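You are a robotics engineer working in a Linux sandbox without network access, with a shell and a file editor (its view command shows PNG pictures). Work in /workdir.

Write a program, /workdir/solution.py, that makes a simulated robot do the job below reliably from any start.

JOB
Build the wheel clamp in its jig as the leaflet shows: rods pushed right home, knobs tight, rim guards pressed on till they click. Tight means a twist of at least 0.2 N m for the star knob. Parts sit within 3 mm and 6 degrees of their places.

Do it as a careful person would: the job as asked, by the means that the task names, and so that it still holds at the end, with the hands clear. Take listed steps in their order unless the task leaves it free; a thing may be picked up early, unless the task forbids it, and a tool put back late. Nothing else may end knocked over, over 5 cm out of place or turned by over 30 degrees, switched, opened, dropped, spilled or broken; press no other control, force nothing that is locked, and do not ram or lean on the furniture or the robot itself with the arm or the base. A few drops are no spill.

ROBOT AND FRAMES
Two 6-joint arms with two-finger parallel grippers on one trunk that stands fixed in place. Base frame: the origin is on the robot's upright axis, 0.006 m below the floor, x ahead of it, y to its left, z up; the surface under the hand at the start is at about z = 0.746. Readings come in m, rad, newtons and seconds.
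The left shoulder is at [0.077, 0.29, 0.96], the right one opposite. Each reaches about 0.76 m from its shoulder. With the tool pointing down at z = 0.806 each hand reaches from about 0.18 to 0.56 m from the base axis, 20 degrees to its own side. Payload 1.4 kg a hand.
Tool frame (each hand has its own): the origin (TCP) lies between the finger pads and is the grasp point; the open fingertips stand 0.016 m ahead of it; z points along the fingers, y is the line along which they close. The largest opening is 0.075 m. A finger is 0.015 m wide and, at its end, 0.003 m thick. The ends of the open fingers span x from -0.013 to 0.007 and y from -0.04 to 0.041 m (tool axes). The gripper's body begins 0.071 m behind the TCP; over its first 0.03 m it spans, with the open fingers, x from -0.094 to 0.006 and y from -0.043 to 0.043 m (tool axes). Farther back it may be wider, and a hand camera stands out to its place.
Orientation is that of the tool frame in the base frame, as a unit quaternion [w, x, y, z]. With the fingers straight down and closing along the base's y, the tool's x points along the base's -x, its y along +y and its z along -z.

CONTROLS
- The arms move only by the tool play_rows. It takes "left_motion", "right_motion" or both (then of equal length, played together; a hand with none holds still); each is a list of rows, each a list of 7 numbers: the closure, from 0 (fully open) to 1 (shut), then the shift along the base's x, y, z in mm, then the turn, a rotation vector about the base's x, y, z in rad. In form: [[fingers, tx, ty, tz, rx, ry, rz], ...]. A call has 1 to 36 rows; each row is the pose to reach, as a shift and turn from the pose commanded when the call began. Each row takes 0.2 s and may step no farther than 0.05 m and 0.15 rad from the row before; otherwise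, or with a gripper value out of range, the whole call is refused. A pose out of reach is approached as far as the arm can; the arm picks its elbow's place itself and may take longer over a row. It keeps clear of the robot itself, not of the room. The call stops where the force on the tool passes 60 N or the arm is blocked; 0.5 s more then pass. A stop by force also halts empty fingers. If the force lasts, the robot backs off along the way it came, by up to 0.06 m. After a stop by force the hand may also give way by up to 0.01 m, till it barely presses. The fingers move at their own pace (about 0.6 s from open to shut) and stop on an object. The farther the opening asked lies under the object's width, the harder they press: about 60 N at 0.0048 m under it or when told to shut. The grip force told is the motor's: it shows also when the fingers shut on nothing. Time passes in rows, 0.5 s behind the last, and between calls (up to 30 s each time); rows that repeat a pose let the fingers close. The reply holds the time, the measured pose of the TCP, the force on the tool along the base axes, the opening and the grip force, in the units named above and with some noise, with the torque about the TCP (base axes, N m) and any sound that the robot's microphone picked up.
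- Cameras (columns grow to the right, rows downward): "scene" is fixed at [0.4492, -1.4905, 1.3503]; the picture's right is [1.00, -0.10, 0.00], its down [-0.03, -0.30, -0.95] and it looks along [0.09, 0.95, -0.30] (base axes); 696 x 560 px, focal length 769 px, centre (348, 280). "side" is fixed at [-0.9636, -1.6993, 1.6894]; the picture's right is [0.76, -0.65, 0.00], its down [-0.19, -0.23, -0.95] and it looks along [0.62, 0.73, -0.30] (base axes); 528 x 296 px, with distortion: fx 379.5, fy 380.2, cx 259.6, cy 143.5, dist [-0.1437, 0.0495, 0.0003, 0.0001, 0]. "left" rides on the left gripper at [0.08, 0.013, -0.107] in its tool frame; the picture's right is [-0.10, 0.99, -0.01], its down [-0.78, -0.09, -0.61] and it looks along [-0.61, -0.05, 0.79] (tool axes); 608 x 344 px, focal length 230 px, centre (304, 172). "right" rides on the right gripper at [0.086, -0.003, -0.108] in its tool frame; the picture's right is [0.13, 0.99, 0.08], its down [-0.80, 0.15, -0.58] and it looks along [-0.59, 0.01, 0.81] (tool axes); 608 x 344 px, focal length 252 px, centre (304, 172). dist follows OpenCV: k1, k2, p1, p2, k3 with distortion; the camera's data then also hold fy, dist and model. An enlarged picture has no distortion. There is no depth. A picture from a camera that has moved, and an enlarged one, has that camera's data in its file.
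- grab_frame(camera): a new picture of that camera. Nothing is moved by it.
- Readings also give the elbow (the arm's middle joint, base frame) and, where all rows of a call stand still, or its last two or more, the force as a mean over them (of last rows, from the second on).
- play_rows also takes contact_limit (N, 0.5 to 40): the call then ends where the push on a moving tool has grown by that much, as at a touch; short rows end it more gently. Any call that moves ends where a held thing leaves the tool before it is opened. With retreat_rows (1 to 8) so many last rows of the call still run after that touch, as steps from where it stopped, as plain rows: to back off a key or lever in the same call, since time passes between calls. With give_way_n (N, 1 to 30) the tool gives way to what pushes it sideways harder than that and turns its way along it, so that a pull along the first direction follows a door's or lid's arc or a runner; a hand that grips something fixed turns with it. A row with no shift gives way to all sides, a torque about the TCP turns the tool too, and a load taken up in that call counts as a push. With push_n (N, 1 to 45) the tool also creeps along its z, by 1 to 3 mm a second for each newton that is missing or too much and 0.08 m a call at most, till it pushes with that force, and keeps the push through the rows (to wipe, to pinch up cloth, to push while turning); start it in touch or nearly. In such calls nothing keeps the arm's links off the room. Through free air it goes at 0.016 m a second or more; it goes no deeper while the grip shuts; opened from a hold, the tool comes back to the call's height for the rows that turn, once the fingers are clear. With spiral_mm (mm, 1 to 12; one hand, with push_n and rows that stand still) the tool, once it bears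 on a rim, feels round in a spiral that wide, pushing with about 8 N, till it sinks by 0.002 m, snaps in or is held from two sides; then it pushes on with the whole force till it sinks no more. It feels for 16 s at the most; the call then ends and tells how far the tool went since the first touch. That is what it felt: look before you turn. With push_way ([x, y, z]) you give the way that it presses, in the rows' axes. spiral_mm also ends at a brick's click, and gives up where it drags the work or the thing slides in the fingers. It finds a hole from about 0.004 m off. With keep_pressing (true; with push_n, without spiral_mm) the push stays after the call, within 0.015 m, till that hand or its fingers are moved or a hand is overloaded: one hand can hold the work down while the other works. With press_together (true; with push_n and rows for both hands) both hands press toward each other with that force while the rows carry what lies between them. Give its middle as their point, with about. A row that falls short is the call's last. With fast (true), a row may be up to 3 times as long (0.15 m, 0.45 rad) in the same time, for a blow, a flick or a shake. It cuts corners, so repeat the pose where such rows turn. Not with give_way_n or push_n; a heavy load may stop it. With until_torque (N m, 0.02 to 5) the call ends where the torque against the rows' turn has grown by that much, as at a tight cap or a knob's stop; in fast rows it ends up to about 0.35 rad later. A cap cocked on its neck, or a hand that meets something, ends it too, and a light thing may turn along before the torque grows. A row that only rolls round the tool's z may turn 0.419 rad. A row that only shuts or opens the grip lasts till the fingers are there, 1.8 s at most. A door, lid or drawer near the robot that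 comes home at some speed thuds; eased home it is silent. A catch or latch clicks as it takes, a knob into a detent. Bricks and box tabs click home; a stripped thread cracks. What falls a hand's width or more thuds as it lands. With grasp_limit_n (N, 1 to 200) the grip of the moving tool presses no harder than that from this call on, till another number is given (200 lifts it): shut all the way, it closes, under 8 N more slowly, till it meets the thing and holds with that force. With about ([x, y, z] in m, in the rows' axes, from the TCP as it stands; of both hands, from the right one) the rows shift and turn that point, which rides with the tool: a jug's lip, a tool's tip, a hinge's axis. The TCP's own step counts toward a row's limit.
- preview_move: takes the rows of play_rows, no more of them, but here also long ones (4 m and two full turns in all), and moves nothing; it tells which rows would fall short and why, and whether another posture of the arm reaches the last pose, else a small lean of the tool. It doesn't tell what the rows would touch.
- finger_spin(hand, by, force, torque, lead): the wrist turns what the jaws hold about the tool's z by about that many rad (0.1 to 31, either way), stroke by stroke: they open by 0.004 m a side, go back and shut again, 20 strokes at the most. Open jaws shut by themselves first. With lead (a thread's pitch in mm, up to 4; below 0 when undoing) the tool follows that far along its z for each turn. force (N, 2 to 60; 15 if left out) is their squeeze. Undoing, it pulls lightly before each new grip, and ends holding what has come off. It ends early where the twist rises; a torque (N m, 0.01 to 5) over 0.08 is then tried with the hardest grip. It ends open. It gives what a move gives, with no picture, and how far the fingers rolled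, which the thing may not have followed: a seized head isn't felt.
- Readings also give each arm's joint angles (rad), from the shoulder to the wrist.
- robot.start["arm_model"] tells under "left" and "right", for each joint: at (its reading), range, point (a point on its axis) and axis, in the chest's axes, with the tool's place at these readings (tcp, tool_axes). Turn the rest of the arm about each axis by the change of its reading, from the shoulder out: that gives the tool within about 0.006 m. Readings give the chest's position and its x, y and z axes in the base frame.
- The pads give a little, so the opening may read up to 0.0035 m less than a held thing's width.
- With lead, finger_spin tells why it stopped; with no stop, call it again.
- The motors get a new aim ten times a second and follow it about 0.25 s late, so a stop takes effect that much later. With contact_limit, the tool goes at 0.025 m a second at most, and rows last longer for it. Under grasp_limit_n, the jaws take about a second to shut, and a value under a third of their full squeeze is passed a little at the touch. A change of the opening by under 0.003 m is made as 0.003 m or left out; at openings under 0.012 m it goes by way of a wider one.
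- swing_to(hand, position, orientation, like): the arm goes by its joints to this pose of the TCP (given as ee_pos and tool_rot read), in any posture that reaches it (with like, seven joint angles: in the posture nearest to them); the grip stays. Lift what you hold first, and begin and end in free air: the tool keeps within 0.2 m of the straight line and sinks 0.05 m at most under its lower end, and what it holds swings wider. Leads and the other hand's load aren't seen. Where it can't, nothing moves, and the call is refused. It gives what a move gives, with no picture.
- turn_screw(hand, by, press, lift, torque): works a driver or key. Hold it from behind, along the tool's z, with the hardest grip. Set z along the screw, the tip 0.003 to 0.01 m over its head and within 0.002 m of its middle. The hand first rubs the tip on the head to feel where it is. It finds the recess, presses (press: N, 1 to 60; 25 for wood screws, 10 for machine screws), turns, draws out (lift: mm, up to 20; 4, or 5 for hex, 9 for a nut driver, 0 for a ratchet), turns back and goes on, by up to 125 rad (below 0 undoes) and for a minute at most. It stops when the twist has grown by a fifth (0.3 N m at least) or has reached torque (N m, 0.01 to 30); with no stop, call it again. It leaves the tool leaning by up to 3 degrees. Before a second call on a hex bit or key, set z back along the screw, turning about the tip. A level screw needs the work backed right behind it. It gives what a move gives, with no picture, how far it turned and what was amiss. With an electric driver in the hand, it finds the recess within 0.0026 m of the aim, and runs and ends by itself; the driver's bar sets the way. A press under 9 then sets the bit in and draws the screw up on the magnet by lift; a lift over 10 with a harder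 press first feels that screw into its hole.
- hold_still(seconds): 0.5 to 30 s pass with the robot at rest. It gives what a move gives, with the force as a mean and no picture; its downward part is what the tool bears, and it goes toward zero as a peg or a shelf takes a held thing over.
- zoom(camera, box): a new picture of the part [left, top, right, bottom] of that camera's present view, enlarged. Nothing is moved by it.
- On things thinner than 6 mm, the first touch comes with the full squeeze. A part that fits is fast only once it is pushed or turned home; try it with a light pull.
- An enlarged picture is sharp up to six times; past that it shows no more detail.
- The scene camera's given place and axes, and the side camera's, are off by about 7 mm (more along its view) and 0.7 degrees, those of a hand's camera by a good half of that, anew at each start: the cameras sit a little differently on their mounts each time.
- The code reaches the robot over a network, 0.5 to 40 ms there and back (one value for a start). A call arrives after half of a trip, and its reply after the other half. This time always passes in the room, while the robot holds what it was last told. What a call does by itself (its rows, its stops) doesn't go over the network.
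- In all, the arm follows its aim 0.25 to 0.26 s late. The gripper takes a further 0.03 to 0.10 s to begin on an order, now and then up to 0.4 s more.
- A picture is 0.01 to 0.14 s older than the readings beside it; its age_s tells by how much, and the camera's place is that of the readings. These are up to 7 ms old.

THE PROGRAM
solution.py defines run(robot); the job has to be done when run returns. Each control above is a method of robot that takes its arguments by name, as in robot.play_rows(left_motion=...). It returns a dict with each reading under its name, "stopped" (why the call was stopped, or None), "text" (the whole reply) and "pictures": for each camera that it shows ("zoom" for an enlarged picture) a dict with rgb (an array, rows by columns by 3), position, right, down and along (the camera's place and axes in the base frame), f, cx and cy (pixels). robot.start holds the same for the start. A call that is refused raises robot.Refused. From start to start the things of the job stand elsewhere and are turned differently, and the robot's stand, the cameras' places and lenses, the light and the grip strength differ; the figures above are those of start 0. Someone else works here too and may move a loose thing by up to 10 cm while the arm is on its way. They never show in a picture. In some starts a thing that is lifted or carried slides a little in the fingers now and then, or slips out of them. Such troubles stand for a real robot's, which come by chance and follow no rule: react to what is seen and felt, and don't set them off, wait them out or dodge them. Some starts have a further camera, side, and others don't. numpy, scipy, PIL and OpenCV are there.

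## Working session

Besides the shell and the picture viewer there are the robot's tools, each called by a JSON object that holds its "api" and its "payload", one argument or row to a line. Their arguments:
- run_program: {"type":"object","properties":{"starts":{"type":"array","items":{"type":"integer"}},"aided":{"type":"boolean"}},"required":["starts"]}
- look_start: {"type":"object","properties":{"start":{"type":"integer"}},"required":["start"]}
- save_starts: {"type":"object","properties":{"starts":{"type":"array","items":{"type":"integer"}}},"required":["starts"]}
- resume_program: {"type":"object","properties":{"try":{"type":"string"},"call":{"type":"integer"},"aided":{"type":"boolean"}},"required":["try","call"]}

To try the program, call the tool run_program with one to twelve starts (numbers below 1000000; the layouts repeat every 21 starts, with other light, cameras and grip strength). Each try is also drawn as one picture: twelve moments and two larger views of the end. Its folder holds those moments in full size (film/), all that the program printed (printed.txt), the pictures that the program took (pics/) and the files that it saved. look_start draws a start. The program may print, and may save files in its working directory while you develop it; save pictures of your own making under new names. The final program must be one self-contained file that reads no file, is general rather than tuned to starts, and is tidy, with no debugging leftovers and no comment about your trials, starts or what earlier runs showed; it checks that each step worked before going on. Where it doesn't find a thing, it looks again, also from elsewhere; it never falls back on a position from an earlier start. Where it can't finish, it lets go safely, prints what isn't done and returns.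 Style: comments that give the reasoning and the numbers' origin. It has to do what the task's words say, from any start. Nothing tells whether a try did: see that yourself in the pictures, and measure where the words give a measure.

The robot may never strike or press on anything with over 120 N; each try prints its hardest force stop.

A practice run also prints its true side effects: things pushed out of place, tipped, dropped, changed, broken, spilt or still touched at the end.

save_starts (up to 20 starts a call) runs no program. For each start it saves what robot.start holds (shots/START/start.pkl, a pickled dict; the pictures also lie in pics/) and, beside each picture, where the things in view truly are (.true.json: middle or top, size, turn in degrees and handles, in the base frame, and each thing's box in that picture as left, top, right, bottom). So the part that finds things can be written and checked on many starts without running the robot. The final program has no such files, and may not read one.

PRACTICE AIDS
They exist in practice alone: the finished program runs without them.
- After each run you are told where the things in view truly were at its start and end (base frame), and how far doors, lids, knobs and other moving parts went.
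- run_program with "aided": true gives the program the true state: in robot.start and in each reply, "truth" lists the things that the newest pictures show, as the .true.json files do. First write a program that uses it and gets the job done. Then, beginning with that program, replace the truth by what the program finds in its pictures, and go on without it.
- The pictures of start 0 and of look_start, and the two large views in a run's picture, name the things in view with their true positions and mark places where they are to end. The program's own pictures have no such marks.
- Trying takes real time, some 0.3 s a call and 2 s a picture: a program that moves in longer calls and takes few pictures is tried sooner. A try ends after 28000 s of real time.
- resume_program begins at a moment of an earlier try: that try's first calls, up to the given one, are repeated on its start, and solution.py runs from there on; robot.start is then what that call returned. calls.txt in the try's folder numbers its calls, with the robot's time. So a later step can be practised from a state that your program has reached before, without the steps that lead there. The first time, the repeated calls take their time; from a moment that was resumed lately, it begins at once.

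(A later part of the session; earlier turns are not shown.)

```bash
cd /workdir && cat src/40_arm.py src/50_bench.py
```

```text
# ---------------------------------------------------------------------------------------------
# The arms. Link lengths and joint ranges are those of robot.start["arm_model"], put into a
# closed form: a turn about the upright, three pitch joints, a sideways joint and a roll.
# ---------------------------------------------------------------------------------------------

ARM_BASE = {'left': (60, 300, 960), 'right': (60, -300, 960)}
SHOULDER, UPPER_ARM, FOREARM, WRIST_LINK, ELBOW_BEND = 20, 264, 252.2, 73.8, 0.2398
TOOL = at(44, 0, 166.6)  # the tool frame, seen from the middle of the wrist
# The elbow is kept a little short of straight, where it could flip over.
JOINT_LOW = np.array([-1.9, -1.536, ELBOW_BEND + 0.15, -1.536, -1.536, -2.059])
JOINT_HIGH = np.array([1.9, 2.059, 3.054, 1.536, 1.536, 2.059])
WIDEST_GAP = 75
BLOCKED = 25  # N: more than friction alone ever shows
MOST_LAG = 0.31  # rad: a joint that stays 0.37 behind its aim counts as blocked
STIFFNESS = np.array([335, 335, 335, 12, 12, 12])  # N m per rad of lag, by the force readings

# How an arm differs from its readings: joint offsets, sag of each joint per N m of its load, a
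# twist of its whole working space and a twist of the camera on its bracket. These are the usual
# values and their spreads; the actual ones are measured at each start.
OFFSETS, SAG, SPACE_TWIST, CAMERA_TWIST = (slice(6 * k, 6 * k + 6) for k in range(4))
USUAL_ERRORS = np.r_[np.zeros(6), np.array([0, 0.03, 0.025, 0.35, 0.4, 0]) * DEG, np.zeros(12)]
ERROR_SPREAD = np.r_[np.array([0.7, 0.7, 0.7, 4, 4, 4, 0.01, 0.02, 0.02, 0.2, 0.4, 0.01]) * DEG,
                     15, 15, 15, np.full(3, 0.6 * DEG), 5, 5, 5, np.full(3, 0.4 * DEG)]
SPACE_MIDDLE = np.array([400, 0, -100])
# The twist of the space moves no joint by more than this, so it fades as the elbow straightens.
MOST_TWIST = 0.14


class Trouble(Exception):
    """A step did not work out."""


class Lost(Trouble):
    """A part has to be looked for anew."""

    def __init__(self, thing, why):
        super().__init__(f'a {thing.name} {why}')
        thing.lost = True


def links(q):
    """The frames of the six joints and of the tool, seen from the arm's base."""
    q = np.moveaxis(np.asarray(q, float), -1, 0)
    steps = (spin(2, q[0]), at(x=SHOULDER) @ spin(1, q[1]),
             at(z=UPPER_ARM) @ spin(1, q[2] - ELBOW_BEND), at(z=FOREARM) @ spin(1, q[3] + ELBOW_BEND),
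             at(z=WRIST_LINK) @ spin(0, q[4]), spin(2, q[5]), TOOL)
    return list(itertools.accumulate(steps, np.matmul))


def joints_for(T):
    """Joint angles for tool poses seen from the arm's base; too far gives a straight elbow."""
    wrist = T @ inv(TOOL)
    turn = np.arctan2(wrist[..., 1, 3], wrist[..., 0, 3])
    M = spin(2, -turn) @ wrist
    pitch = np.arctan2(M[..., 0, 2], M[..., 2, 2]) % (2 * math.pi)
    out = M[..., 0, 3] - SHOULDER - WRIST_LINK * np.sin(pitch)
    up = M[..., 2, 3] - WRIST_LINK * np.cos(pitch)
    bend = np.arccos(np.clip((out ** 2 + up ** 2 - UPPER_ARM ** 2 - FOREARM ** 2)
                             / (2 * UPPER_ARM * FOREARM), -1, 1))
    lift = np.arctan2(out, up) - np.arctan2(FOREARM * np.sin(bend), UPPER_ARM + FOREARM * np.cos(bend))
    return np.stack([turn, lift, bend + ELBOW_BEND, pitch - lift - bend - ELBOW_BEND,
                     -np.arcsin(np.clip(M[..., 1, 2], -1, 1)),
                     np.arctan2(M[..., 1, 0], M[..., 1, 1])], -1)


def in_range(q, margin):
    """Joint angles, brought `margin` inside their limits. An elbow that has to bend for this does
    so in place, so that the hand comes back a little and does not sink."""
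    q = q + np.maximum(JOINT_LOW[2] + margin - q[..., 2:3], 0) * [0, -0.5, 1, -0.5, 0, 0]
    return np.clip(q, JOINT_LOW + margin, JOINT_HIGH - margin)


def joint_twists(frames):
    """The tool's twist for a unit turn of each joint, one joint to a row."""
    points = np.stack([frame[..., :3, 3] for frame in frames], -2)
    axes = np.stack([frame[..., :3, k] for frame, k in zip(frames, (2, 1, 1, 1, 0, 2))], -2)
    return np.concatenate([np.cross(axes, points[..., 6:, :] - points[..., :6, :]), axes], -1)


def joint_errors(q, errors, most_twist=MOST_TWIST):
    """By how much the joints truly stand off their readings q."""
    frames = links(q)
    points, jacobian = np.stack([frame[..., :3, 3] for frame in frames], -2), joint_twists(frames)
    # Rough weights (kN) of the links behind each joint, taken at their middles.
    weights = 9.8e-3 * np.array([[0], [1.4], [1.0], [0.5], [0.4], [0.7]])
    middles = (points[..., :6, :] + points[..., 1:, :]) / 2
    middles[..., 4:, :] = points[..., 4:6, :] + frames[6][..., None, :3, 2] * [[20], [80]]
    behind = np.triu(np.ones((6, 6)))
    moments = behind @ (weights * middles) - behind @ weights * points[..., :6, :]
    loads = (np.cross(moments, -EZ) * jacobian[..., 3:]).sum(-1)
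    twist = errors[SPACE_TWIST] + np.zeros_like(loads)
    twist[..., :3] += np.cross(twist[..., 3:], points[..., 6, :] - SPACE_MIDDLE)
    twisted = np.linalg.solve(jacobian.swapaxes(-1, -2) + 1e-6 * np.eye(6), twist[..., None])[..., 0]
    twisted /= np.maximum(np.abs(twisted).max(-1, keepdims=True) / most_twist, 1)
    return errors[OFFSETS] + errors[SAG] * loads + twisted


def camera_pose(picture):
    axes = np.array([picture['right'], picture['down'], picture['along']]).T
    return pose(nearest_rotation(axes), 1000 * np.array(picture['position']))


def eased(count):
    """Fractions of a way for about `count` rows at full pace, with a soft start and end."""
    if count <= 1:
        return np.ones(1)
    paces = np.r_[0.35, 0.7, np.ones(math.ceil(max(count - 2, 0))), 0.65, 0.3]
    return np.cumsum(paces) / paces.sum()


class Arm:
    """One arm with its gripper and camera. `reading` and `aim` (the commanded pose) are in the
    robot's own terms; all other poses are true ones, with the arm's errors taken out."""

    def __init__(self, robot, side):
        self.robot, self.side = robot, side
        self.base = at(*ARM_BASE[side])
        self.errors = USUAL_ERRORS.copy()
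        self.clicked = False
        self.palette = None  # how its camera shows the mat
        self.load, self.hold = None, None  # the thing in the fingers, and its pose in the tool frame
        self.take(robot.start)
        self.aim, self.opening = self.reading, self.gap
        self.wide = robot.start['pictures'][side]
        self.told_mount = inv(self.reading) @ camera_pose(self.wide)

    def take(self, reply):
        w, x, y, z = reply[self.side + '_tool_rot']
        self.reading = pose(Rotation.from_quat([x, y, z, w]).as_matrix(),
                            1000 * np.array(reply[self.side + '_ee_pos']))
        self.gap = 1000 * reply[self.side + '_finger_gap']
        self.force = np.array(reply[self.side + '_force'], float)
        self.torque = np.array(reply[self.side + '_ft_torque'], float)
        self.stopped = reply.get('stopped')
        self.short_rows = re.findall(r'\d+', ''.join(re.findall(r'out of reach[^:]*: row ([\d, ]+)', reply.get('text', ''))))
        self.clicked |= any(word in reply.get('text', '') for word in ('click', 'snap'))
        if self.load:
            self.load.T = self.tool @ self.hold

    @property
    def mount(self):
        return inv(nudged(np.eye(4), self.errors[CAMERA_TWIST])) @ self.told_mount

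    def posture(self, reading):
        return joints_for(inv(self.base) @ reading)

    @property
    def q(self):
        return self.posture(self.reading)

    @property
    def lag(self):
        return norm((self.aim - self.reading)[:3, 3])

    @property
    def tool(self):
        return self.true_pose(self.reading)

    def true_pose(self, reading, most_twist=MOST_TWIST):
        q = joints_for(inv(self.base) @ reading)
        return self.base @ links(q + joint_errors(q, self.errors, most_twist))[6]

    def joints(self, T, rounds=3):
        """The joint readings at which the tool truly stands at T, and how far (rad) the nearest
        joint then is from its limit: below zero, T is out of reach."""
        true = joints_for(inv(self.base) @ T)
        q = true - self.errors[OFFSETS]
        for _ in range(rounds):
            q = true - joint_errors(q, self.errors)
        slack = np.minimum(q - JOINT_LOW, JOINT_HIGH - q).min(-1)
        return q, np.min([slack, 3 * (true[..., 2] - ELBOW_BEND - 0.05), self.own_room(q) / 100], 0)

    def own_room(self, q):
        """How much nearer the robot would let the hand come to its own stand and upper arm. It goes
        by the readings and by rough shapes; these match what preview_move tells to some 8 mm."""
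        def from_link(points, a, b):
            along = np.clip(((points - a) * (b - a)).sum(-1) / ((b - a) ** 2).sum(-1), 0, 1)
            return np.linalg.norm(points - a - along[..., None] * (b - a), axis=-1)

        balls = np.array([(*self.told_mount[:3, 3] - 17 * EZ, 17), (-46, 0, -181, 33)]
                         + [(x, side * y, z, radius) for side in (-1, 1)
                            for x, y, z, radius in ((0, 38, 4, 12), (-10, 43, -57, 27), (-67, 15, -65, 51))])
        _, shoulder, elbow, *_, tool = (frame[..., None, :3, :] for frame in links(q))
        points = (tool[..., :3] @ balls[:, :3, None])[..., 0] + tool[..., 3]
        beyond = np.abs(points + self.base[:3, 3] - STAND_Z * EZ) - STAND_HALF - 10 * EZ
        gaps = np.min([np.linalg.norm(np.maximum(beyond, 0), axis=-1), from_link(points, -130 * EZ, shoulder[..., 3]) - 45,
                       from_link(points, shoulder[..., 3], elbow[..., 3]) - 40], 0)
        return (gaps - balls[:, 3]).min(-1) - 8

    def skeleton(self, q):
        """Points from the elbow to the fingers; no part of the arm is over 65 mm from them."""
        frames = [self.base @ frame for frame in links(q)]
        elbow, bend, wrist = (frame[..., :3, 3] for frame in frames[2:5])
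        hand = [frames[6][..., :3, :] @ (x, 0, z, 1) for x, z in ((-50, -90), (70, -115), (-20, -35))]
        return np.stack([*np.linspace(elbow, bend, 5), wrist, *hand], -2)

    def hulls(self):
        """Solids round the whole hand, which the other camera cannot see past."""
        wrist = Hull([circle(50, z, 8) - 44 * EX for z in (-220, -90)])
        camera = Hull(apply(self.mount, [rectangle(16, 16, z) for z in (-28, 2)]))
        return [hull.moved(self.tool, 2) for hull in finger_hulls(self.gap) + [wrist, camera]]

    def play(self, path, trail=math.inf, **options):
        """Play one row for each set of joint readings, in calls so short that no turn in them nears
        180 degrees. After a stop, or a last row that falls short, the robot counts from where it is."""
        closure = float(np.clip(1 - self.opening / WIDEST_GAP, 0, 1))
        aims = self.base @ links(in_range(path, -0.02))[6]
        for first in range(0, len(aims), 30):
            part = aims[first:first + 30]
            rows = [[closure, *twist_to(self.aim, aim).tolist()] for aim in part]
            self.take(self.robot.play_rows(**{self.side + '_motion': rows}, **options))
            self.aim = part[-1]
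            lag, short = self.lag, str(len(rows)) in self.short_rows
            if self.stopped or short or lag > trail:
                self.aim = self.reading
                if self.stopped or lag > 12:
                    raise Trouble(f'the {self.side} arm did not get there ({self.stopped or "it fell short"})')

    def follow(self, path, pace=1.0):
        """Move through closely spaced joint readings, at `pace` times 28 mm or 0.1 rad a row."""
        aims = self.base @ links(path)[6]
        steps = [twist_to(a, b) for a, b in zip(aims, aims[1:])]
        rows = np.cumsum([0] + [max(norm(s[:3]) / 28, norm(s[3:]) / 0.1, joint / 0.1, 1e-6) / pace
                                for s, joint in zip(steps, np.abs(np.diff(path, axis=0)).max(1))])
        path = np.column_stack([np.interp(eased(rows[-1]) * rows[-1], rows, q) for q in path.T])
        self.play(path, trail=25)

    def shift(self, twist, pace=12.0, about=None):
        """Move the aim by a shift (3 numbers) or a twist (6), at `pace` mm a row."""
        twist = np.r_[twist, np.zeros(6 - len(twist))]
        count = max(norm(twist[:3]), 150 * norm(twist[3:])) / pace
        pivot = self.aim[:3, 3] + (0 if about is None else about - self.tool[:3, 3])
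        self.play(self.posture([shifted(turned(self.aim, t * twist[3:], pivot), t * twist[:3]) for t in eased(count)]))

    def reading_for(self, T):
        """Only the joints' limits count here: how near it may come to itself is the robot's affair."""
        q, slack = self.joints(T)
        if slack < min(-0.04, self.own_room(q) / 100):
            raise Trouble(f"out of the {self.side} arm's reach")
        return self.base @ links(q)[6]

    def settle(self, T, within=1.0, rise=1.5, tries=3, point=(0, 0, 0), square=1.2 * DEG):
        """Correct the aim till the tool is at T, and with it a point that rides on it: `within` mm
        sideways and `rise` mm in height. Each move errs anew by some 0.5 mm, so later ones count less."""
        wanted = self.reading_for(T) @ at(*point)
        for attempt in range(tries):
            miss = twist_to(self.reading @ at(*point), wanted)
            if norm(miss[3:]) < square:
                if norm(miss[:2]) < within and abs(miss[2]) < rise:
                    return
                miss[3:] /= 3
            self.shift(miss * (0.95 if attempt == 0 or norm(miss[:3]) > 3 else 0.65), 6, apply(self.tool, point))
            if norm(self.force) > BLOCKED:
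                raise Trouble(f'the {self.side} hand has met something')

    def push(self, T, force, torque=(0, 0, 0), rows=4):
        """Aim so that the pads, if the tool is held at T, press with this force and torque. Just
        aiming deeper would not do: the wrist is so soft that it only pushes along the fingers.
        What the arm cannot keep up is given as a jab of 0.4 s, as far as one fast row goes."""
        q, force = self.joints(T)[0], np.divide(force, 1000)
        twists = joint_twists(links(q))
        lag = twists @ np.r_[force, torque + np.cross(T[:3, :3] @ PAD, force)] / STIFFNESS
        first, kept = self.posture(self.aim), lag / max(np.abs(lag).max() / MOST_LAG, 1)
        rows = max(rows, math.ceil(np.abs(q + kept - first).sum() / 0.1))
        self.play(np.linspace(first, q + kept, rows + 1)[1:])
        jab = (lag - kept) @ twists
        if jab.any():
            share = min(1, 140 / norm(jab[:3]), 0.42 / norm(jab[3:]))
            self.play(q + kept + np.outer([share, share, 0, 0], lag - kept), fast=True)

    def set_gap(self, gap, squeeze=200):
        """Open or shut the fingers; they press with at most `squeeze` N."""
        self.opening = min(gap, WIDEST_GAP)
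        self.play(self.posture([self.aim]), grasp_limit_n=squeeze)

    def view(self, picture=None, tool=None):
        """The view that a picture gives, or without one the view to expect from a tool pose."""
        lens = picture or self.wide
        if picture:
            self.reading = camera_pose(picture) @ inv(self.told_mount)
        blockers = [hull.moved(inv(self.mount), 1.2) for hull in finger_hulls(self.gap)]
        view = View(np.asarray(lens['rgb']), lens['f'], lens['cx'], lens['cy'],
                    (self.tool if tool is None else tool) @ self.mount, blockers)
        view.arm, view.reading = self, self.reading
        return view

    def look(self, points=None, margin=8.0):
        """Take a picture, enlarged so that it just holds the points with `margin` mm round them."""
        if points is None:
            return self.view(self.robot.grab_frame(camera=self.side)['pictures'][self.side])
        wide = self.view()
        pixels = np.clip(wide.project(points) + 0.5, 0, wide.size)
        border = margin * wide.f / max(apply(inv(wide.T), points)[:, 2].mean(), 50)
        low, high = pixels.min(0) - border, pixels.max(0) + border
        size = wide.size * np.clip(((high - low) / wide.size).max(), 1 / 6, 1)
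        corner = np.clip((low + high - size) / 2, 0, wide.size - size)
        reply = self.robot.zoom(camera=self.side, box=[*corner.tolist(), *(corner + size).tolist()])
        return self.view(reply['pictures']['zoom'])


# ---------------------------------------------------------------------------------------------
# The bench: what stands where, and how a hand gets about without touching it.
# ---------------------------------------------------------------------------------------------

ROOMY = 21.0  # mm of clearance beyond which more is of no use
UNSEEN = 90.0  # the tallest loose part, a claw, stands under this height even on a plate
SIGHT = 18 * DEG  # the middle of the camera's free sight, from the tool's z towards the fingers


class Bench:
    def __init__(self, robot):
        self.arms = [Arm(robot, 'right'), Arm(robot, 'left')]
        self.scale = 1.0
        self.kinds = make_kinds(self.scale)
        self.things, self.seats = [], []
        self.jig = None
        self.table = 746.0  # as the task gives it, till it is measured
        self.border = None  # of the mat, as lines
        self.unseen = UNSEEN  # the height up to which unknown things may stand on the bench

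    def on_mat(self, points):
        """How far points lie inside the mat's border."""
        return -(points[..., :2] @ self.border[:, :2].T + self.border[:, 2]).max(-1)

    def but(self, thing):
        return [other for other in self.things if other is not thing]

    def hulls(self, without=None, near=None):
        """The solids that may hide something; with `near`, only those within 200 mm of it."""
        return [hull.moved(thing.T) for thing in self.but(without)
                if near is None or thing.distance(near[None], 0)[0] < 200
                for hull in thing.shape.hulls]

    def clearance(self, tools, balls, things, table=True):
        """For each tool pose, the least distance of the balls that ride on it from the things."""
        centres = (tools[:, :3].transpose(1, 0, 2).reshape(-1, 4)
                   @ np.vstack([balls[:, :3].T, np.ones(len(balls))])).reshape(3, -1)
        radii = np.tile(balls[:, 3], len(tools))
        lows, highs = centres - radii - ROOMY, centres + radii + ROOMY
        free = ROOMY + np.minimum(lows[2] - self.table - self.unseen, 0) * table
        least, most = lows.min(1, initial=np.inf), highs.max(1, initial=-np.inf)
        for thing in things:
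            low, high = thing.box
            if (least < high).all() and (most > low).all():
                near = np.flatnonzero((lows[2] < high[2]) & (lows[1] < high[1]) & (highs[1] > low[1])
                                      & (lows[0] < high[0]) & (highs[0] > low[0]))
                gaps = thing.distance(centres[:, near].T, ROOMY + radii[near]) - radii[near]
                free[near] = np.minimum(free[near], gaps)
        return free.reshape(len(tools), len(balls)).min(1)

    def motor_clearance(self, arm, tools):
        """The same for the wrist's motor, which stands out to one side and does not roll with the hand."""
        wrists = arm.base @ links(arm.posture(tools))[3]
        return self.clearance(wrists, np.array([[-56, 0, WRIST_LINK, 40]]), self.but(arm.load))

    def other(self, arm):
        return self.arms[arm is self.arms[0]]

    def apart(self, arm, q):
        """For each posture, how far the arm stays from the other one."""
        other = self.other(arm).skeleton(self.other(arm).q)
        return np.linalg.norm(arm.skeleton(q)[:, :, None] - other, axis=3).min((1, 2)) - 2 * 65

    def leeway(self, arm, tools):
        """For each tool pose, how far the hand as it is now, and its load, stay from everything."""
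        balls = hand_balls(max(arm.gap, arm.opening), arm.mount)
        if arm.load:
            balls = np.vstack([balls, arm.load.kind.balls(arm.hold)])
        return np.minimum(self.clearance(tools, balls, self.but(arm.load)), self.motor_clearance(arm, tools))

    def route(self, arm, T):
        """Joint readings that take the tool to T, or as near as it gets: up, across and down, as
        low as is safe."""
        first, last = arm.posture(arm.aim), in_range(arm.joints(T)[0], 0)
        ends = arm.true_pose(arm.base @ links([first, last])[6])
        best = (-math.inf, None)
        for height in self.table + np.array([0, 60, 90, 120, 150, 180, 220, 270]):
            for drawn_in in (0, 0.15, 0.35):
                over = ends.copy()
                over[:, 2, 3] = np.maximum(over[:, 2, 3], height)
                over[:, :2, 3] += drawn_in * (arm.base[:2, 3] - over[:, :2, 3])
                stops = [first, *in_range(arm.joints(over)[0], 0.03), last]
                path = np.vstack([np.linspace(a, b, 2 + int(np.abs(b - a).max() / 0.025))
                                  for a, b in zip(stops, stops[1:])])
                tools = arm.true_pose(arm.base @ links(path)[6])
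                free = np.min([self.leeway(arm, tools), self.apart(arm, path), arm.own_room(path) + 8], 0)
                gone = np.cumsum(np.r_[0, np.linalg.norm(np.diff(tools[:, :3, 3], axis=0), axis=1)])
                # The ends may be tight; away from them the path has to gain room, up to 18 mm.
                needed = np.minimum(np.minimum(free[0] + gone / 5, free[-1] + (gone[-1] - gone) / 5) - 2, 18)
                spare = (free - needed).min()
                if spare >= 0:
                    return path
                if spare > best[0] and free.min() > min(free[0], free[-1], 6) - 3:
                    best = (spare, path)
        if best[1] is None:
            raise Trouble(f'no free way for the {arm.side} hand')
        return best[1]

    def travel(self, arm, T):
        arm.follow(self.route(arm, T))
        # In free air friction accounts for 5 mm of lag at most; more is a lasting offset.
        if arm.lag > 7:
            arm.aim = arm.reading

    def park(self, arm):
        """Hold a hand high over its own side of the bench, out of the other one's way."""
        outward = math.copysign(25 * DEG, arm.base[1, 3])
        T = arm.base @ spin(2, outward) @ at(260, 0, 0) @ facing(0, 15 * DEG)
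        if norm(twist_to(arm.tool, T)[:3]) > 30:
            self.travel(arm, T)

    def viewpoints(self, arm, point, distances, slopes, rolls=(0,)):
        """Reachable, free tool poses that show a point in the camera's free sight, along lines
        `slopes` degrees from the upright. Returns them with their joint readings."""
        grid = np.array(list(itertools.product(distances, slopes, range(-180, 180, 15), rolls)), float)
        slope, towards, roll = grid[:, 1:].T * DEG
        tools = facing(towards, slope) @ spin(2, roll)
        tools[:, :3, 3] = point - grid[:, :1] * tools[:, :3, 2]
        tools = tools @ spin(1, SIGHT) @ at(*-arm.mount[:3, 3])
        q, slack = arm.joints(tools)
        good = (slack > 0.1) & (tools[:, 0, 3] > 170) & (np.abs(q[:, 0]) < 1.3) & (self.apart(arm, q) > 30)
        good[good] = self.leeway(arm, tools[good]) > 20
        return tools[good], q[good]

    def vantage(self, arm, thing, marks, dislike):
        """The best tool pose from which the camera sees these points of a thing, and its cost."""
        middle = marks.mean(0)
        tools, q = self.viewpoints(arm, middle, (220, 280, 340, 400), (10, 25, 40, 55, 65), (-75, 0, 75))
        eyes = (tools @ arm.mount)[:, :3, 3]
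        costs = (np.linalg.norm(eyes - middle, axis=1) / 150 + np.abs(q[:, 4:]).sum(1) + dislike(unit(eyes - middle))
                 + np.linalg.norm(tools[:, :3, 3] - arm.tool[:3, 3], axis=1) / 500)
        hulls = self.hulls(thing, middle) + self.other(arm).hulls()
        best = (math.inf, None)
        for k in np.argsort(costs):
            if costs[k] < best[0]:
                best = min(best, (costs[k] + 8 * hidden(eyes[k], marks, hulls).mean(), tools[k]), key=rating)
        return best

    def face(self, thing, marks, dislike, arms=None):
        """Bring whichever camera does it best into sight of these points, and return its arm.
        `dislike` gives a cost for each direction from the points to the camera."""
        cost, T, arm = min(((*self.vantage(arm, thing, marks, dislike), arm) for arm in arms or self.arms), key=rating)
        if T is None:
            raise Trouble('no camera can get near enough')
        if not arms:
            self.park(self.other(arm))
        self.travel(arm, T)
        return arm
```

```bash
cd /workdir && cat src/30_fit.py
```

```text
# ---------------------------------------------------------------------------------------------
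# Fitting shapes to pictures. Colours and light change, edges do not, so a thing's pose is found
# by laying its projected edges onto the picture's edges.
# ---------------------------------------------------------------------------------------------

VERBOSE = False  #D
FOUND = 0.33  # a true fit of a part finds 0.45 to 0.75 of its edges
EDGE_BINS = 12
EDGE_HALF = 2.5  # grey levels per pixel at which an edge counts half: just above the grain


class View:
    """One picture, with the camera's pose T and the solids of the hand that block its sight."""

    def __init__(self, rgb, f, cx, cy, T, blockers=()):
        self.rgb, self.f, self.T = rgb, f, T
        self.centre = np.array([cx, cy]) - 0.5
        self.size = np.array(rgb.shape[1::-1])
        self.blockers = list(blockers)  # in the camera's own frame
        self.cache = {}

    @property
    def eye(self):
        return self.T[:3, 3]

    def project(self, points):
        local = apply(inv(self.T), points)
        return self.centre + self.f * local[..., :2] / np.maximum(local[..., 2:], 1.0)

    def ray(self, pixels):
        flat = (np.asarray(pixels, float) - self.centre) / self.f
        return unit(np.concatenate([flat, np.ones_like(flat[..., :1])], -1)) @ self.T[:3, :3].T

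    def at_height(self, pixels, z):
        rays = self.ray(pixels)
        return self.eye + rays * (z - self.eye[2]) / np.minimum(rays[..., 2:], -1e-3)

    def inside(self, pixels, border=3):
        return ((pixels >= border) & (pixels < self.size - 1 - border)).all(-1)

    def sees(self, points, others=()):
        points = np.asarray(points, float).reshape(-1, 3)
        seen = self.inside(self.project(points))
        seen[seen] = ~hidden(np.zeros(3), apply(inv(self.T), points[seen]), self.blockers)
        seen[seen] = ~hidden(self.eye, points[seen], list(others))
        return seen

    def tensor(self, level):
        """The colour structure tensor (xx, xy, yy) of the picture, halved `level` times."""
        if ('tensor', level) not in self.cache:
            image = self.rgb.astype(np.float32)
            for _ in range(level):
                image = cv2.resize(image, None, fx=0.5, fy=0.5, interpolation=cv2.INTER_AREA)
            image = cv2.GaussianBlur(image, (0, 0), 0.6 if level else 0.8)
            gx = cv2.Sobel(image, cv2.CV_32F, 1, 0, scale=1 / 8)
            gy = cv2.Sobel(image, cv2.CV_32F, 0, 1, scale=1 / 8)
            self.cache['tensor', level] = np.dstack(
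                [(a * b) @ np.full(3, 1 / 3, np.float32) for a, b in ((gx, gx), (gx, gy), (gy, gy))])
        return self.cache['tensor', level]

    def responses(self, level):
        """For each edge direction, a map of how clearly (0 to 1) such an edge runs there."""
        if ('responses', level) not in self.cache:
            maps = []
            for a in np.arange(EDGE_BINS) * math.pi / EDGE_BINS:
                clear = edge_strength(self.tensor(level), math.cos(a), math.sin(a))[1]
                maps.append(cv2.GaussianBlur(clear, (0, 0), 0.8))
            self.cache['responses', level] = np.array(maps)
        return self.cache['responses', level]


def edge_strength(tensor, nx, ny):
    """The gradient across an edge with this normal, and how clear and well aligned it is."""
    xx, xy, yy = tensor[..., 0], tensor[..., 1], tensor[..., 2]
    across = np.maximum(xx * (nx * nx) + xy * (2 * nx * ny) + yy * (ny * ny), 0)
    along = np.sqrt(np.maximum(xx + yy - across, 0))
    across = np.sqrt(across)
    aligned = np.maximum(across - 1.5 * along, 0)
    return across, aligned ** 2 / (across * aligned + EDGE_HALF ** 2)


def edge_samples(shape, T, view, others=(), most=400, spacing=2.5, far_bias=0):
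    """Points spread over the shape's visible edges: where they lie on the shape, their pixels,
    the edges' normals in the picture, and the index of each one's piece of edge. With `far_bias`
    they lie closer on far edges, which are short in the picture."""
    M = inv(view.T) @ T
    eye = inv(M)[:3, 3]
    sight = eye - shape.start
    front_a = (sight * shape.face_a).sum(1) > 0
    front_b = (sight * shape.face_b).sum(1) > 0
    index = np.flatnonzero(np.where(shape.outline_only, front_a != front_b, front_a | front_b))
    a = apply(M, shape.start[index])
    b = a + shape.step[index] @ M[:3, :3].T
    pa, pb = (view.centre + view.f * c[:, :2] / np.maximum(c[:, 2:], 1.0) for c in (a, b))
    keep = (a[:, 2] > 20) & (view.inside(pa) | view.inside(pb))
    index, depths, run = index[keep], np.linalg.norm(a[keep], axis=1), (pb - pa)[keep]
    ends = np.r_[0, np.cumsum(np.linalg.norm(run, axis=1) * (depths / depths.min(initial=np.inf)) ** far_bias)]
    spacing = max(spacing, ends[-1] / most)
    places = np.arange(spacing / 2, ends[-1], spacing)
    k = np.searchsorted(ends, places) - 1
    t = ((places - ends[k]) / (ends[k + 1] - ends[k]))[:, None]
    points = shape.start[index[k]] + t * shape.step[index[k]]
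    world = apply(T, points)
    seen = ~hidden(eye, points, shape.hulls)
    seen[seen] = view.sees(world[seen], others)
    normals = unit(run[k][seen][:, ::-1] * [1, -1])
    return points[seen], view.project(world[seen]), normals, index[k][seen]


def edge_candidates(view, pixels, normals, reach, level):
    """Edges met along each normal within `reach` pixels of that level: their offsets in
    full-size pixels, and their clearness."""
    size = 2 ** level
    steps = np.arange(-reach - 1, reach + 2)
    places = (pixels[:, None] + 0.5) / size - 0.5 + steps[:, None] * normals[:, None]
    tensor = cv2.remap(view.tensor(level), places.astype(np.float32), None, cv2.INTER_LINEAR,
                       borderMode=cv2.BORDER_REPLICATE)
    across, clear = edge_strength(tensor, normals[:, :1], normals[:, 1:])
    left, mid, right = across[:, :-2], across[:, 1:-1], across[:, 2:]
    # The cameras sharpen, which leaves a weak echo beside every strong edge.
    strongest = cv2.dilate(across, np.ones((1, 7), np.uint8))[:, 1:-1]
    peak = (mid > left) & (mid >= right) & (mid > 0.25 * strongest)
    fine = np.clip(0.5 * (left - right) / np.minimum(left - 2 * mid + right, -1e-6), -0.5, 0.5)
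    return (steps[1:-1] + fine) * size, clear[:, 1:-1] * peak


def edge_bins(normals):
    return np.round(np.arctan2(normals[:, 1], normals[:, 0]) * EDGE_BINS / math.pi).astype(int) % EDGE_BINS


def shift_scores(view, pixels, normals, reach, level):
    """The mean edge response of a template for every shift within `reach` pixels of that level."""
    maps = view.responses(level)
    places = np.round((pixels + 0.5) / 2 ** level - 0.5).astype(int)
    total = np.zeros((2 * reach + 1, 2 * reach + 1), np.float32)
    for (x, y), b in zip(places.tolist(), edge_bins(normals).tolist()):
        top, left = max(reach - y, 0), max(reach - x, 0)
        patch = maps[b, y - reach + top:y + reach + 1, x - reach + left:x + reach + 1]
        total[top:top + patch.shape[0], left:left + patch.shape[1]] += patch
    return total / max(len(places), 1)


def spread(shift, turn, axes=np.eye(3), pivot=(0, 0, 0)):
    """The information matrix of a pose that is known to these standard deviations along the given
    axes, at a point that lies `pivot` from its origin."""
    weights = block_diag(*(np.diag(np.ones(3) / deviation) @ axes.T for deviation in (shift, turn)))
    weights = weights @ lever(pivot)
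    return weights.T @ weights


class Fit:
    """A fitted pose T, the share of its edges that were found (score), how many edge points
    were in sight (count), and the information matrix that the pictures give on the pose."""

    def __init__(self, T, score=0.0, count=0, info=np.zeros((6, 6))):
        self.T, self.score, self.count, self.info = T, score, count, info


# Stages of a fit: picture level, and the first and last width (pixels) of the matching window.
STAGES = ((2, 2.5, 1.2), (1, 2.2, 1.0), (0, 2.0, 1.0), (0, 1.0, 0.7))


def refine(shape, T, views, prior, others=(), level=1, believed=None, most=400, give=0.004, far_bias=0):
    """Pull a pose onto the edges in the views, from coarse (`level`) to fine. `prior` is the
    information matrix that ties it to the pose `believed`. The shape's size may be off by the
    share `give`; that limits what its size in a picture tells of its distance."""
    believed = T if believed is None else believed
    prior = block_diag(prior, 1 / give ** 2)
    fit = Fit(T)
    for level, wide, narrow in STAGES[2 - level:]:
        size, found = 2 ** level, []
        for view in views:
            points, pixels, normals, _ = edge_samples(shape, T, view, others, most, far_bias=far_bias)
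            if len(points) < 6:
                continue
            arm = points @ T[:3, :3].T
            local = apply(inv(view.T), arm + T[:3, 3])
            slope = np.column_stack([normals, -(normals * local[:, :2]).sum(1) / local[:, 2]])
            slope = (slope * view.f / local[:, 2:]) @ view.T[:3, :3].T
            found.append((np.column_stack([slope, np.cross(arm, slope), (slope * arm).sum(1)]),
                          *edge_candidates(view, pixels, normals, int(3 * wide), level)))
        if not found:
            return Fit(T)
        jacobian, offsets, clear = (np.vstack(column) for column in zip(*found))
        # Neighbouring points err alike, so all together count as some 30 points of 0.4 pixels.
        trust = min(1.0, 30 / len(offsets)) / (0.4 * size) ** 2
        start, step = np.r_[twist_to(believed, T), 0], np.zeros(7)
        for width in np.geomspace(wide, narrow, 10) * size:
            miss = offsets - (jacobian @ step)[:, None]
            likely = clear * np.exp(-0.5 * (miss / width) ** 2)
            total = likely.sum(1)
            target = (likely * offsets).sum(1) / (total + 1e-9)
            weighted = jacobian.T * (trust * total / (total + 0.15))
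            info = weighted @ jacobian
            step = np.linalg.solve(info + prior, weighted @ target - prior @ start)
        T = nudged(T, step[:6])
        miss = offsets - (jacobian @ step)[:, None]
        score = (clear * np.exp(-0.5 * (miss / size) ** 2)).max(1).mean()
        fit = Fit(T, float(score), len(offsets), info[:6, :6])
    return fit


def slide(shape, T, view, reach, level, others=(), peaks=1):
    """Slide a pose across the line of sight, by up to `reach` mm, to where its edges match best.
    Returns (score, pose) for the best few places."""
    _, pixels, normals, _ = edge_samples(shape, T, view, others, most=200)
    if len(pixels) < 6:
        return []
    depth = max(apply(inv(view.T), T[:3, 3])[2], 60)
    pixel = depth / view.f * 2 ** level
    cells = int(np.clip(reach / pixel, 1, 80))
    scores = shift_scores(view, pixels, normals, cells, level)
    ys, xs = np.nonzero(scores >= cv2.dilate(scores, np.ones((5, 5), np.uint8)))
    best = np.argsort(-scores[ys, xs])[:peaks]
    return [(float(scores[y, x]), shifted(T, view.T[:3, :2] @ [x - cells, y - cells] * pixel))
            for y, x in zip(ys[best], xs[best])]


def greenness(rgb):
    """How green colours are, in the same measure for light and shade."""
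    return np.log(np.maximum(rgb, 0) + 8) @ np.float32([-0.5, 1, -0.5])


def rod_end(rows, inside, outside):
    """In which of these cross sections, that begin on a rod, its chamfer begins; or None."""
    slopes = np.gradient(rows, axis=1)[:, inside > 0].reshape(len(rows), -1)
    cues = np.array([np.abs(slopes).mean(1), greenness(rows) @ (outside - inside)])
    usual = np.maximum(np.median(cues[:, :30], axis=1), (0.5, 0.08))
    last = np.cumsum(np.minimum((cues.T / usual).max(1), 0.9) - 0.5).argmax()
    # Chamfer and background may be streaked as well, but not in the same pattern.
    first = max(last - 22, 0)
    pattern = slopes[first:first + 15].mean(0)
    last = first + np.cumsum((slopes[first:last + 5] - 0.5 * pattern) @ pattern).argmax()
    return last if 15 < last < len(rows) - 6 else None


def trace_rod(shape, T, view, reach, others):
    """A polished rod mirrors what is round it: its outline is faint, but its back is grey and
    streaked all along. So a strip of the picture is laid straight and averaged lengthwise. Returns
    a score and findings (place on the rod, direction, shift that way, standard deviation)."""
    def straightened(image, rows, offsets, skew):
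        columns = (offsets - across[0] + skew * (2 * along[rows, None] - ends.sum()) / np.ptp(ends)) / fine
        return cv2.remap(image, np.dstack(np.broadcast_arrays(columns, rows[:, None])).astype(np.float32),
                         None, cv2.INTER_LINEAR, borderMode=cv2.BORDER_REPLICATE)

    radius, half, fine = shape.bounds[1, 0], shape.bounds[1, 2], 0.2
    along = np.arange(-half - 8 * reach, half + 8 * reach)
    axis = apply(T, along[:, None] * EZ)
    side = unit(np.cross(T[:3, 2], T[:3, 3] - view.eye))
    seen = view.sees(axis + 0.7 * radius * side, others) & view.sees(axis - 0.7 * radius * side, others)
    along, axis = along[seen], axis[seen]
    body = np.flatnonzero(np.abs(along) < half - 5)
    if len(body) < 20:
        return 0.0, []
    ends, across = along[body[[0, -1]]], np.arange(-radius - reach - 4, radius + reach + 4, fine)
    pixels = view.project(axis[:, None] + across[:, None] * side).astype(np.float32)
    strip = cv2.remap(view.rgb.astype(np.float32), pixels, None, cv2.INTER_CUBIC, borderMode=cv2.BORDER_REPLICATE)
    strip = cv2.GaussianBlur(strip, (5, 1), 0)
    cues = np.dstack([np.clip(np.gradient(strip, fine, axis=1), -120, 120), greenness(strip)])
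    # The rod's back is where it mirrors the room above the horizon, and not the plain mat.
    offsets = np.arange(-50, 51) * fine
    beyond = np.abs(offsets) - radius
    mirrored = 2 * np.arcsin(np.clip(offsets / radius, -1, 1)) - math.asin(side[2])
    outline, inside, outside = (zone / zone.sum() for zone in (
        np.exp(-(beyond / 0.2) ** 2), (beyond < -0.6) & (np.abs(mirrored) < 90 * DEG), np.abs(beyond - 2) < 1))
    found = []
    for skew in np.arange(-1, 1, 0.25 / reach) * min(reach, np.ptp(ends) / 20):
        profile = straightened(cues, body, across, skew).mean(0)
        slope, green = np.abs(profile[:, :3]).max(1), profile[:, 3]
        sharpness = np.correlate(slope ** 2, inside, 'same') ** 0.25 / 8
        streaked = np.correlate(slope / (slope + 15), 0.5 * outline + 0.7 * inside - 1.2 * outside, 'same')
        grey = np.min([np.correlate(green, 2 * outside * (sign * offsets > 0) - inside, 'same') for sign in (-1, 1)], 0)
        scores = sharpness * (streaked + 0.5 * np.maximum(grey, 0) / (abs(grey.max()) + 0.08)) * (np.abs(across) <= reach)
        found.append((scores.max(), across[scores.argmax()], skew))
    score, shift, skew = max(found)
    findings = [(end, side, shift + sign * skew, 0.3) for end, sign in zip(ends, (-1, 1))]
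    eye = apply(inv(T), view.eye)
    for sign, run in itertools.product((-1, 1), np.split(np.arange(len(along)), np.flatnonzero(np.diff(along) > 1.5) + 1)):
        rows = run[sign * along[run] > half - 6 * reach - 30][::sign]
        if len(rows) > 25 and sign * along[rows[0]] < half - 15 < sign * along[rows[-1]]:
            last = rod_end(straightened(strip, rows, shift + offsets, skew), inside, outside)
            if last:
                # What shows is the side towards the camera, some 0.8 radii over the axis.
                slant = (eye[2] - along[rows[last]]) / norm(eye[:2])
                findings.append((0, T[:3, 2], along[rows[last]] + 0.8 * radius * slant + sign * (3 - half), 0.7 + slant ** 2))
    return float(score), findings


def fit_rod(shape, T, views, prior, reach, others=()):
    """As refine, for a rod that is up to `reach` mm off. The count is that of the ends seen."""
    believed = T
    for reach in (reach, 3):
        traces = [trace_rod(shape, T, view, reach, others) for view in views]
        findings = [finding for score, some in traces for finding in some if score > FOUND]
        # Things beside a rod can feign an end. Those that agree count, or else the least surprising.
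        offset = (T - believed)[:3, 3] @ T[:3, 2]
        ends = np.array([shift for place, _, shift, _ in findings if place == 0])
        best = max(ends, key=lambda end: 100 * (np.abs(ends - end) < 12).sum() - abs(end + offset), default=0)
        findings = [finding for finding in findings if finding[0] or abs(finding[2] - best) < 12]
        rows = np.array([np.r_[way, np.cross(place * T[:3, 2], way), shift] / deviation
                         for place, way, shift, deviation in findings]).reshape(-1, 7)
        info = rows[:, :6].T @ rows[:, :6]
        T = nudged(T, np.linalg.solve(info + prior, rows[:, :6].T @ rows[:, 6] - prior @ twist_to(believed, T)))
        if VERBOSE: P([('%.2f' % score, ['%.0f:%.1f' % (f[0], f[2]) for f in some]) for score, some in traces])  #D
    return Fit(T, min(map(rating, traces)), sum(finding[0] == 0 for finding in findings), info)
```

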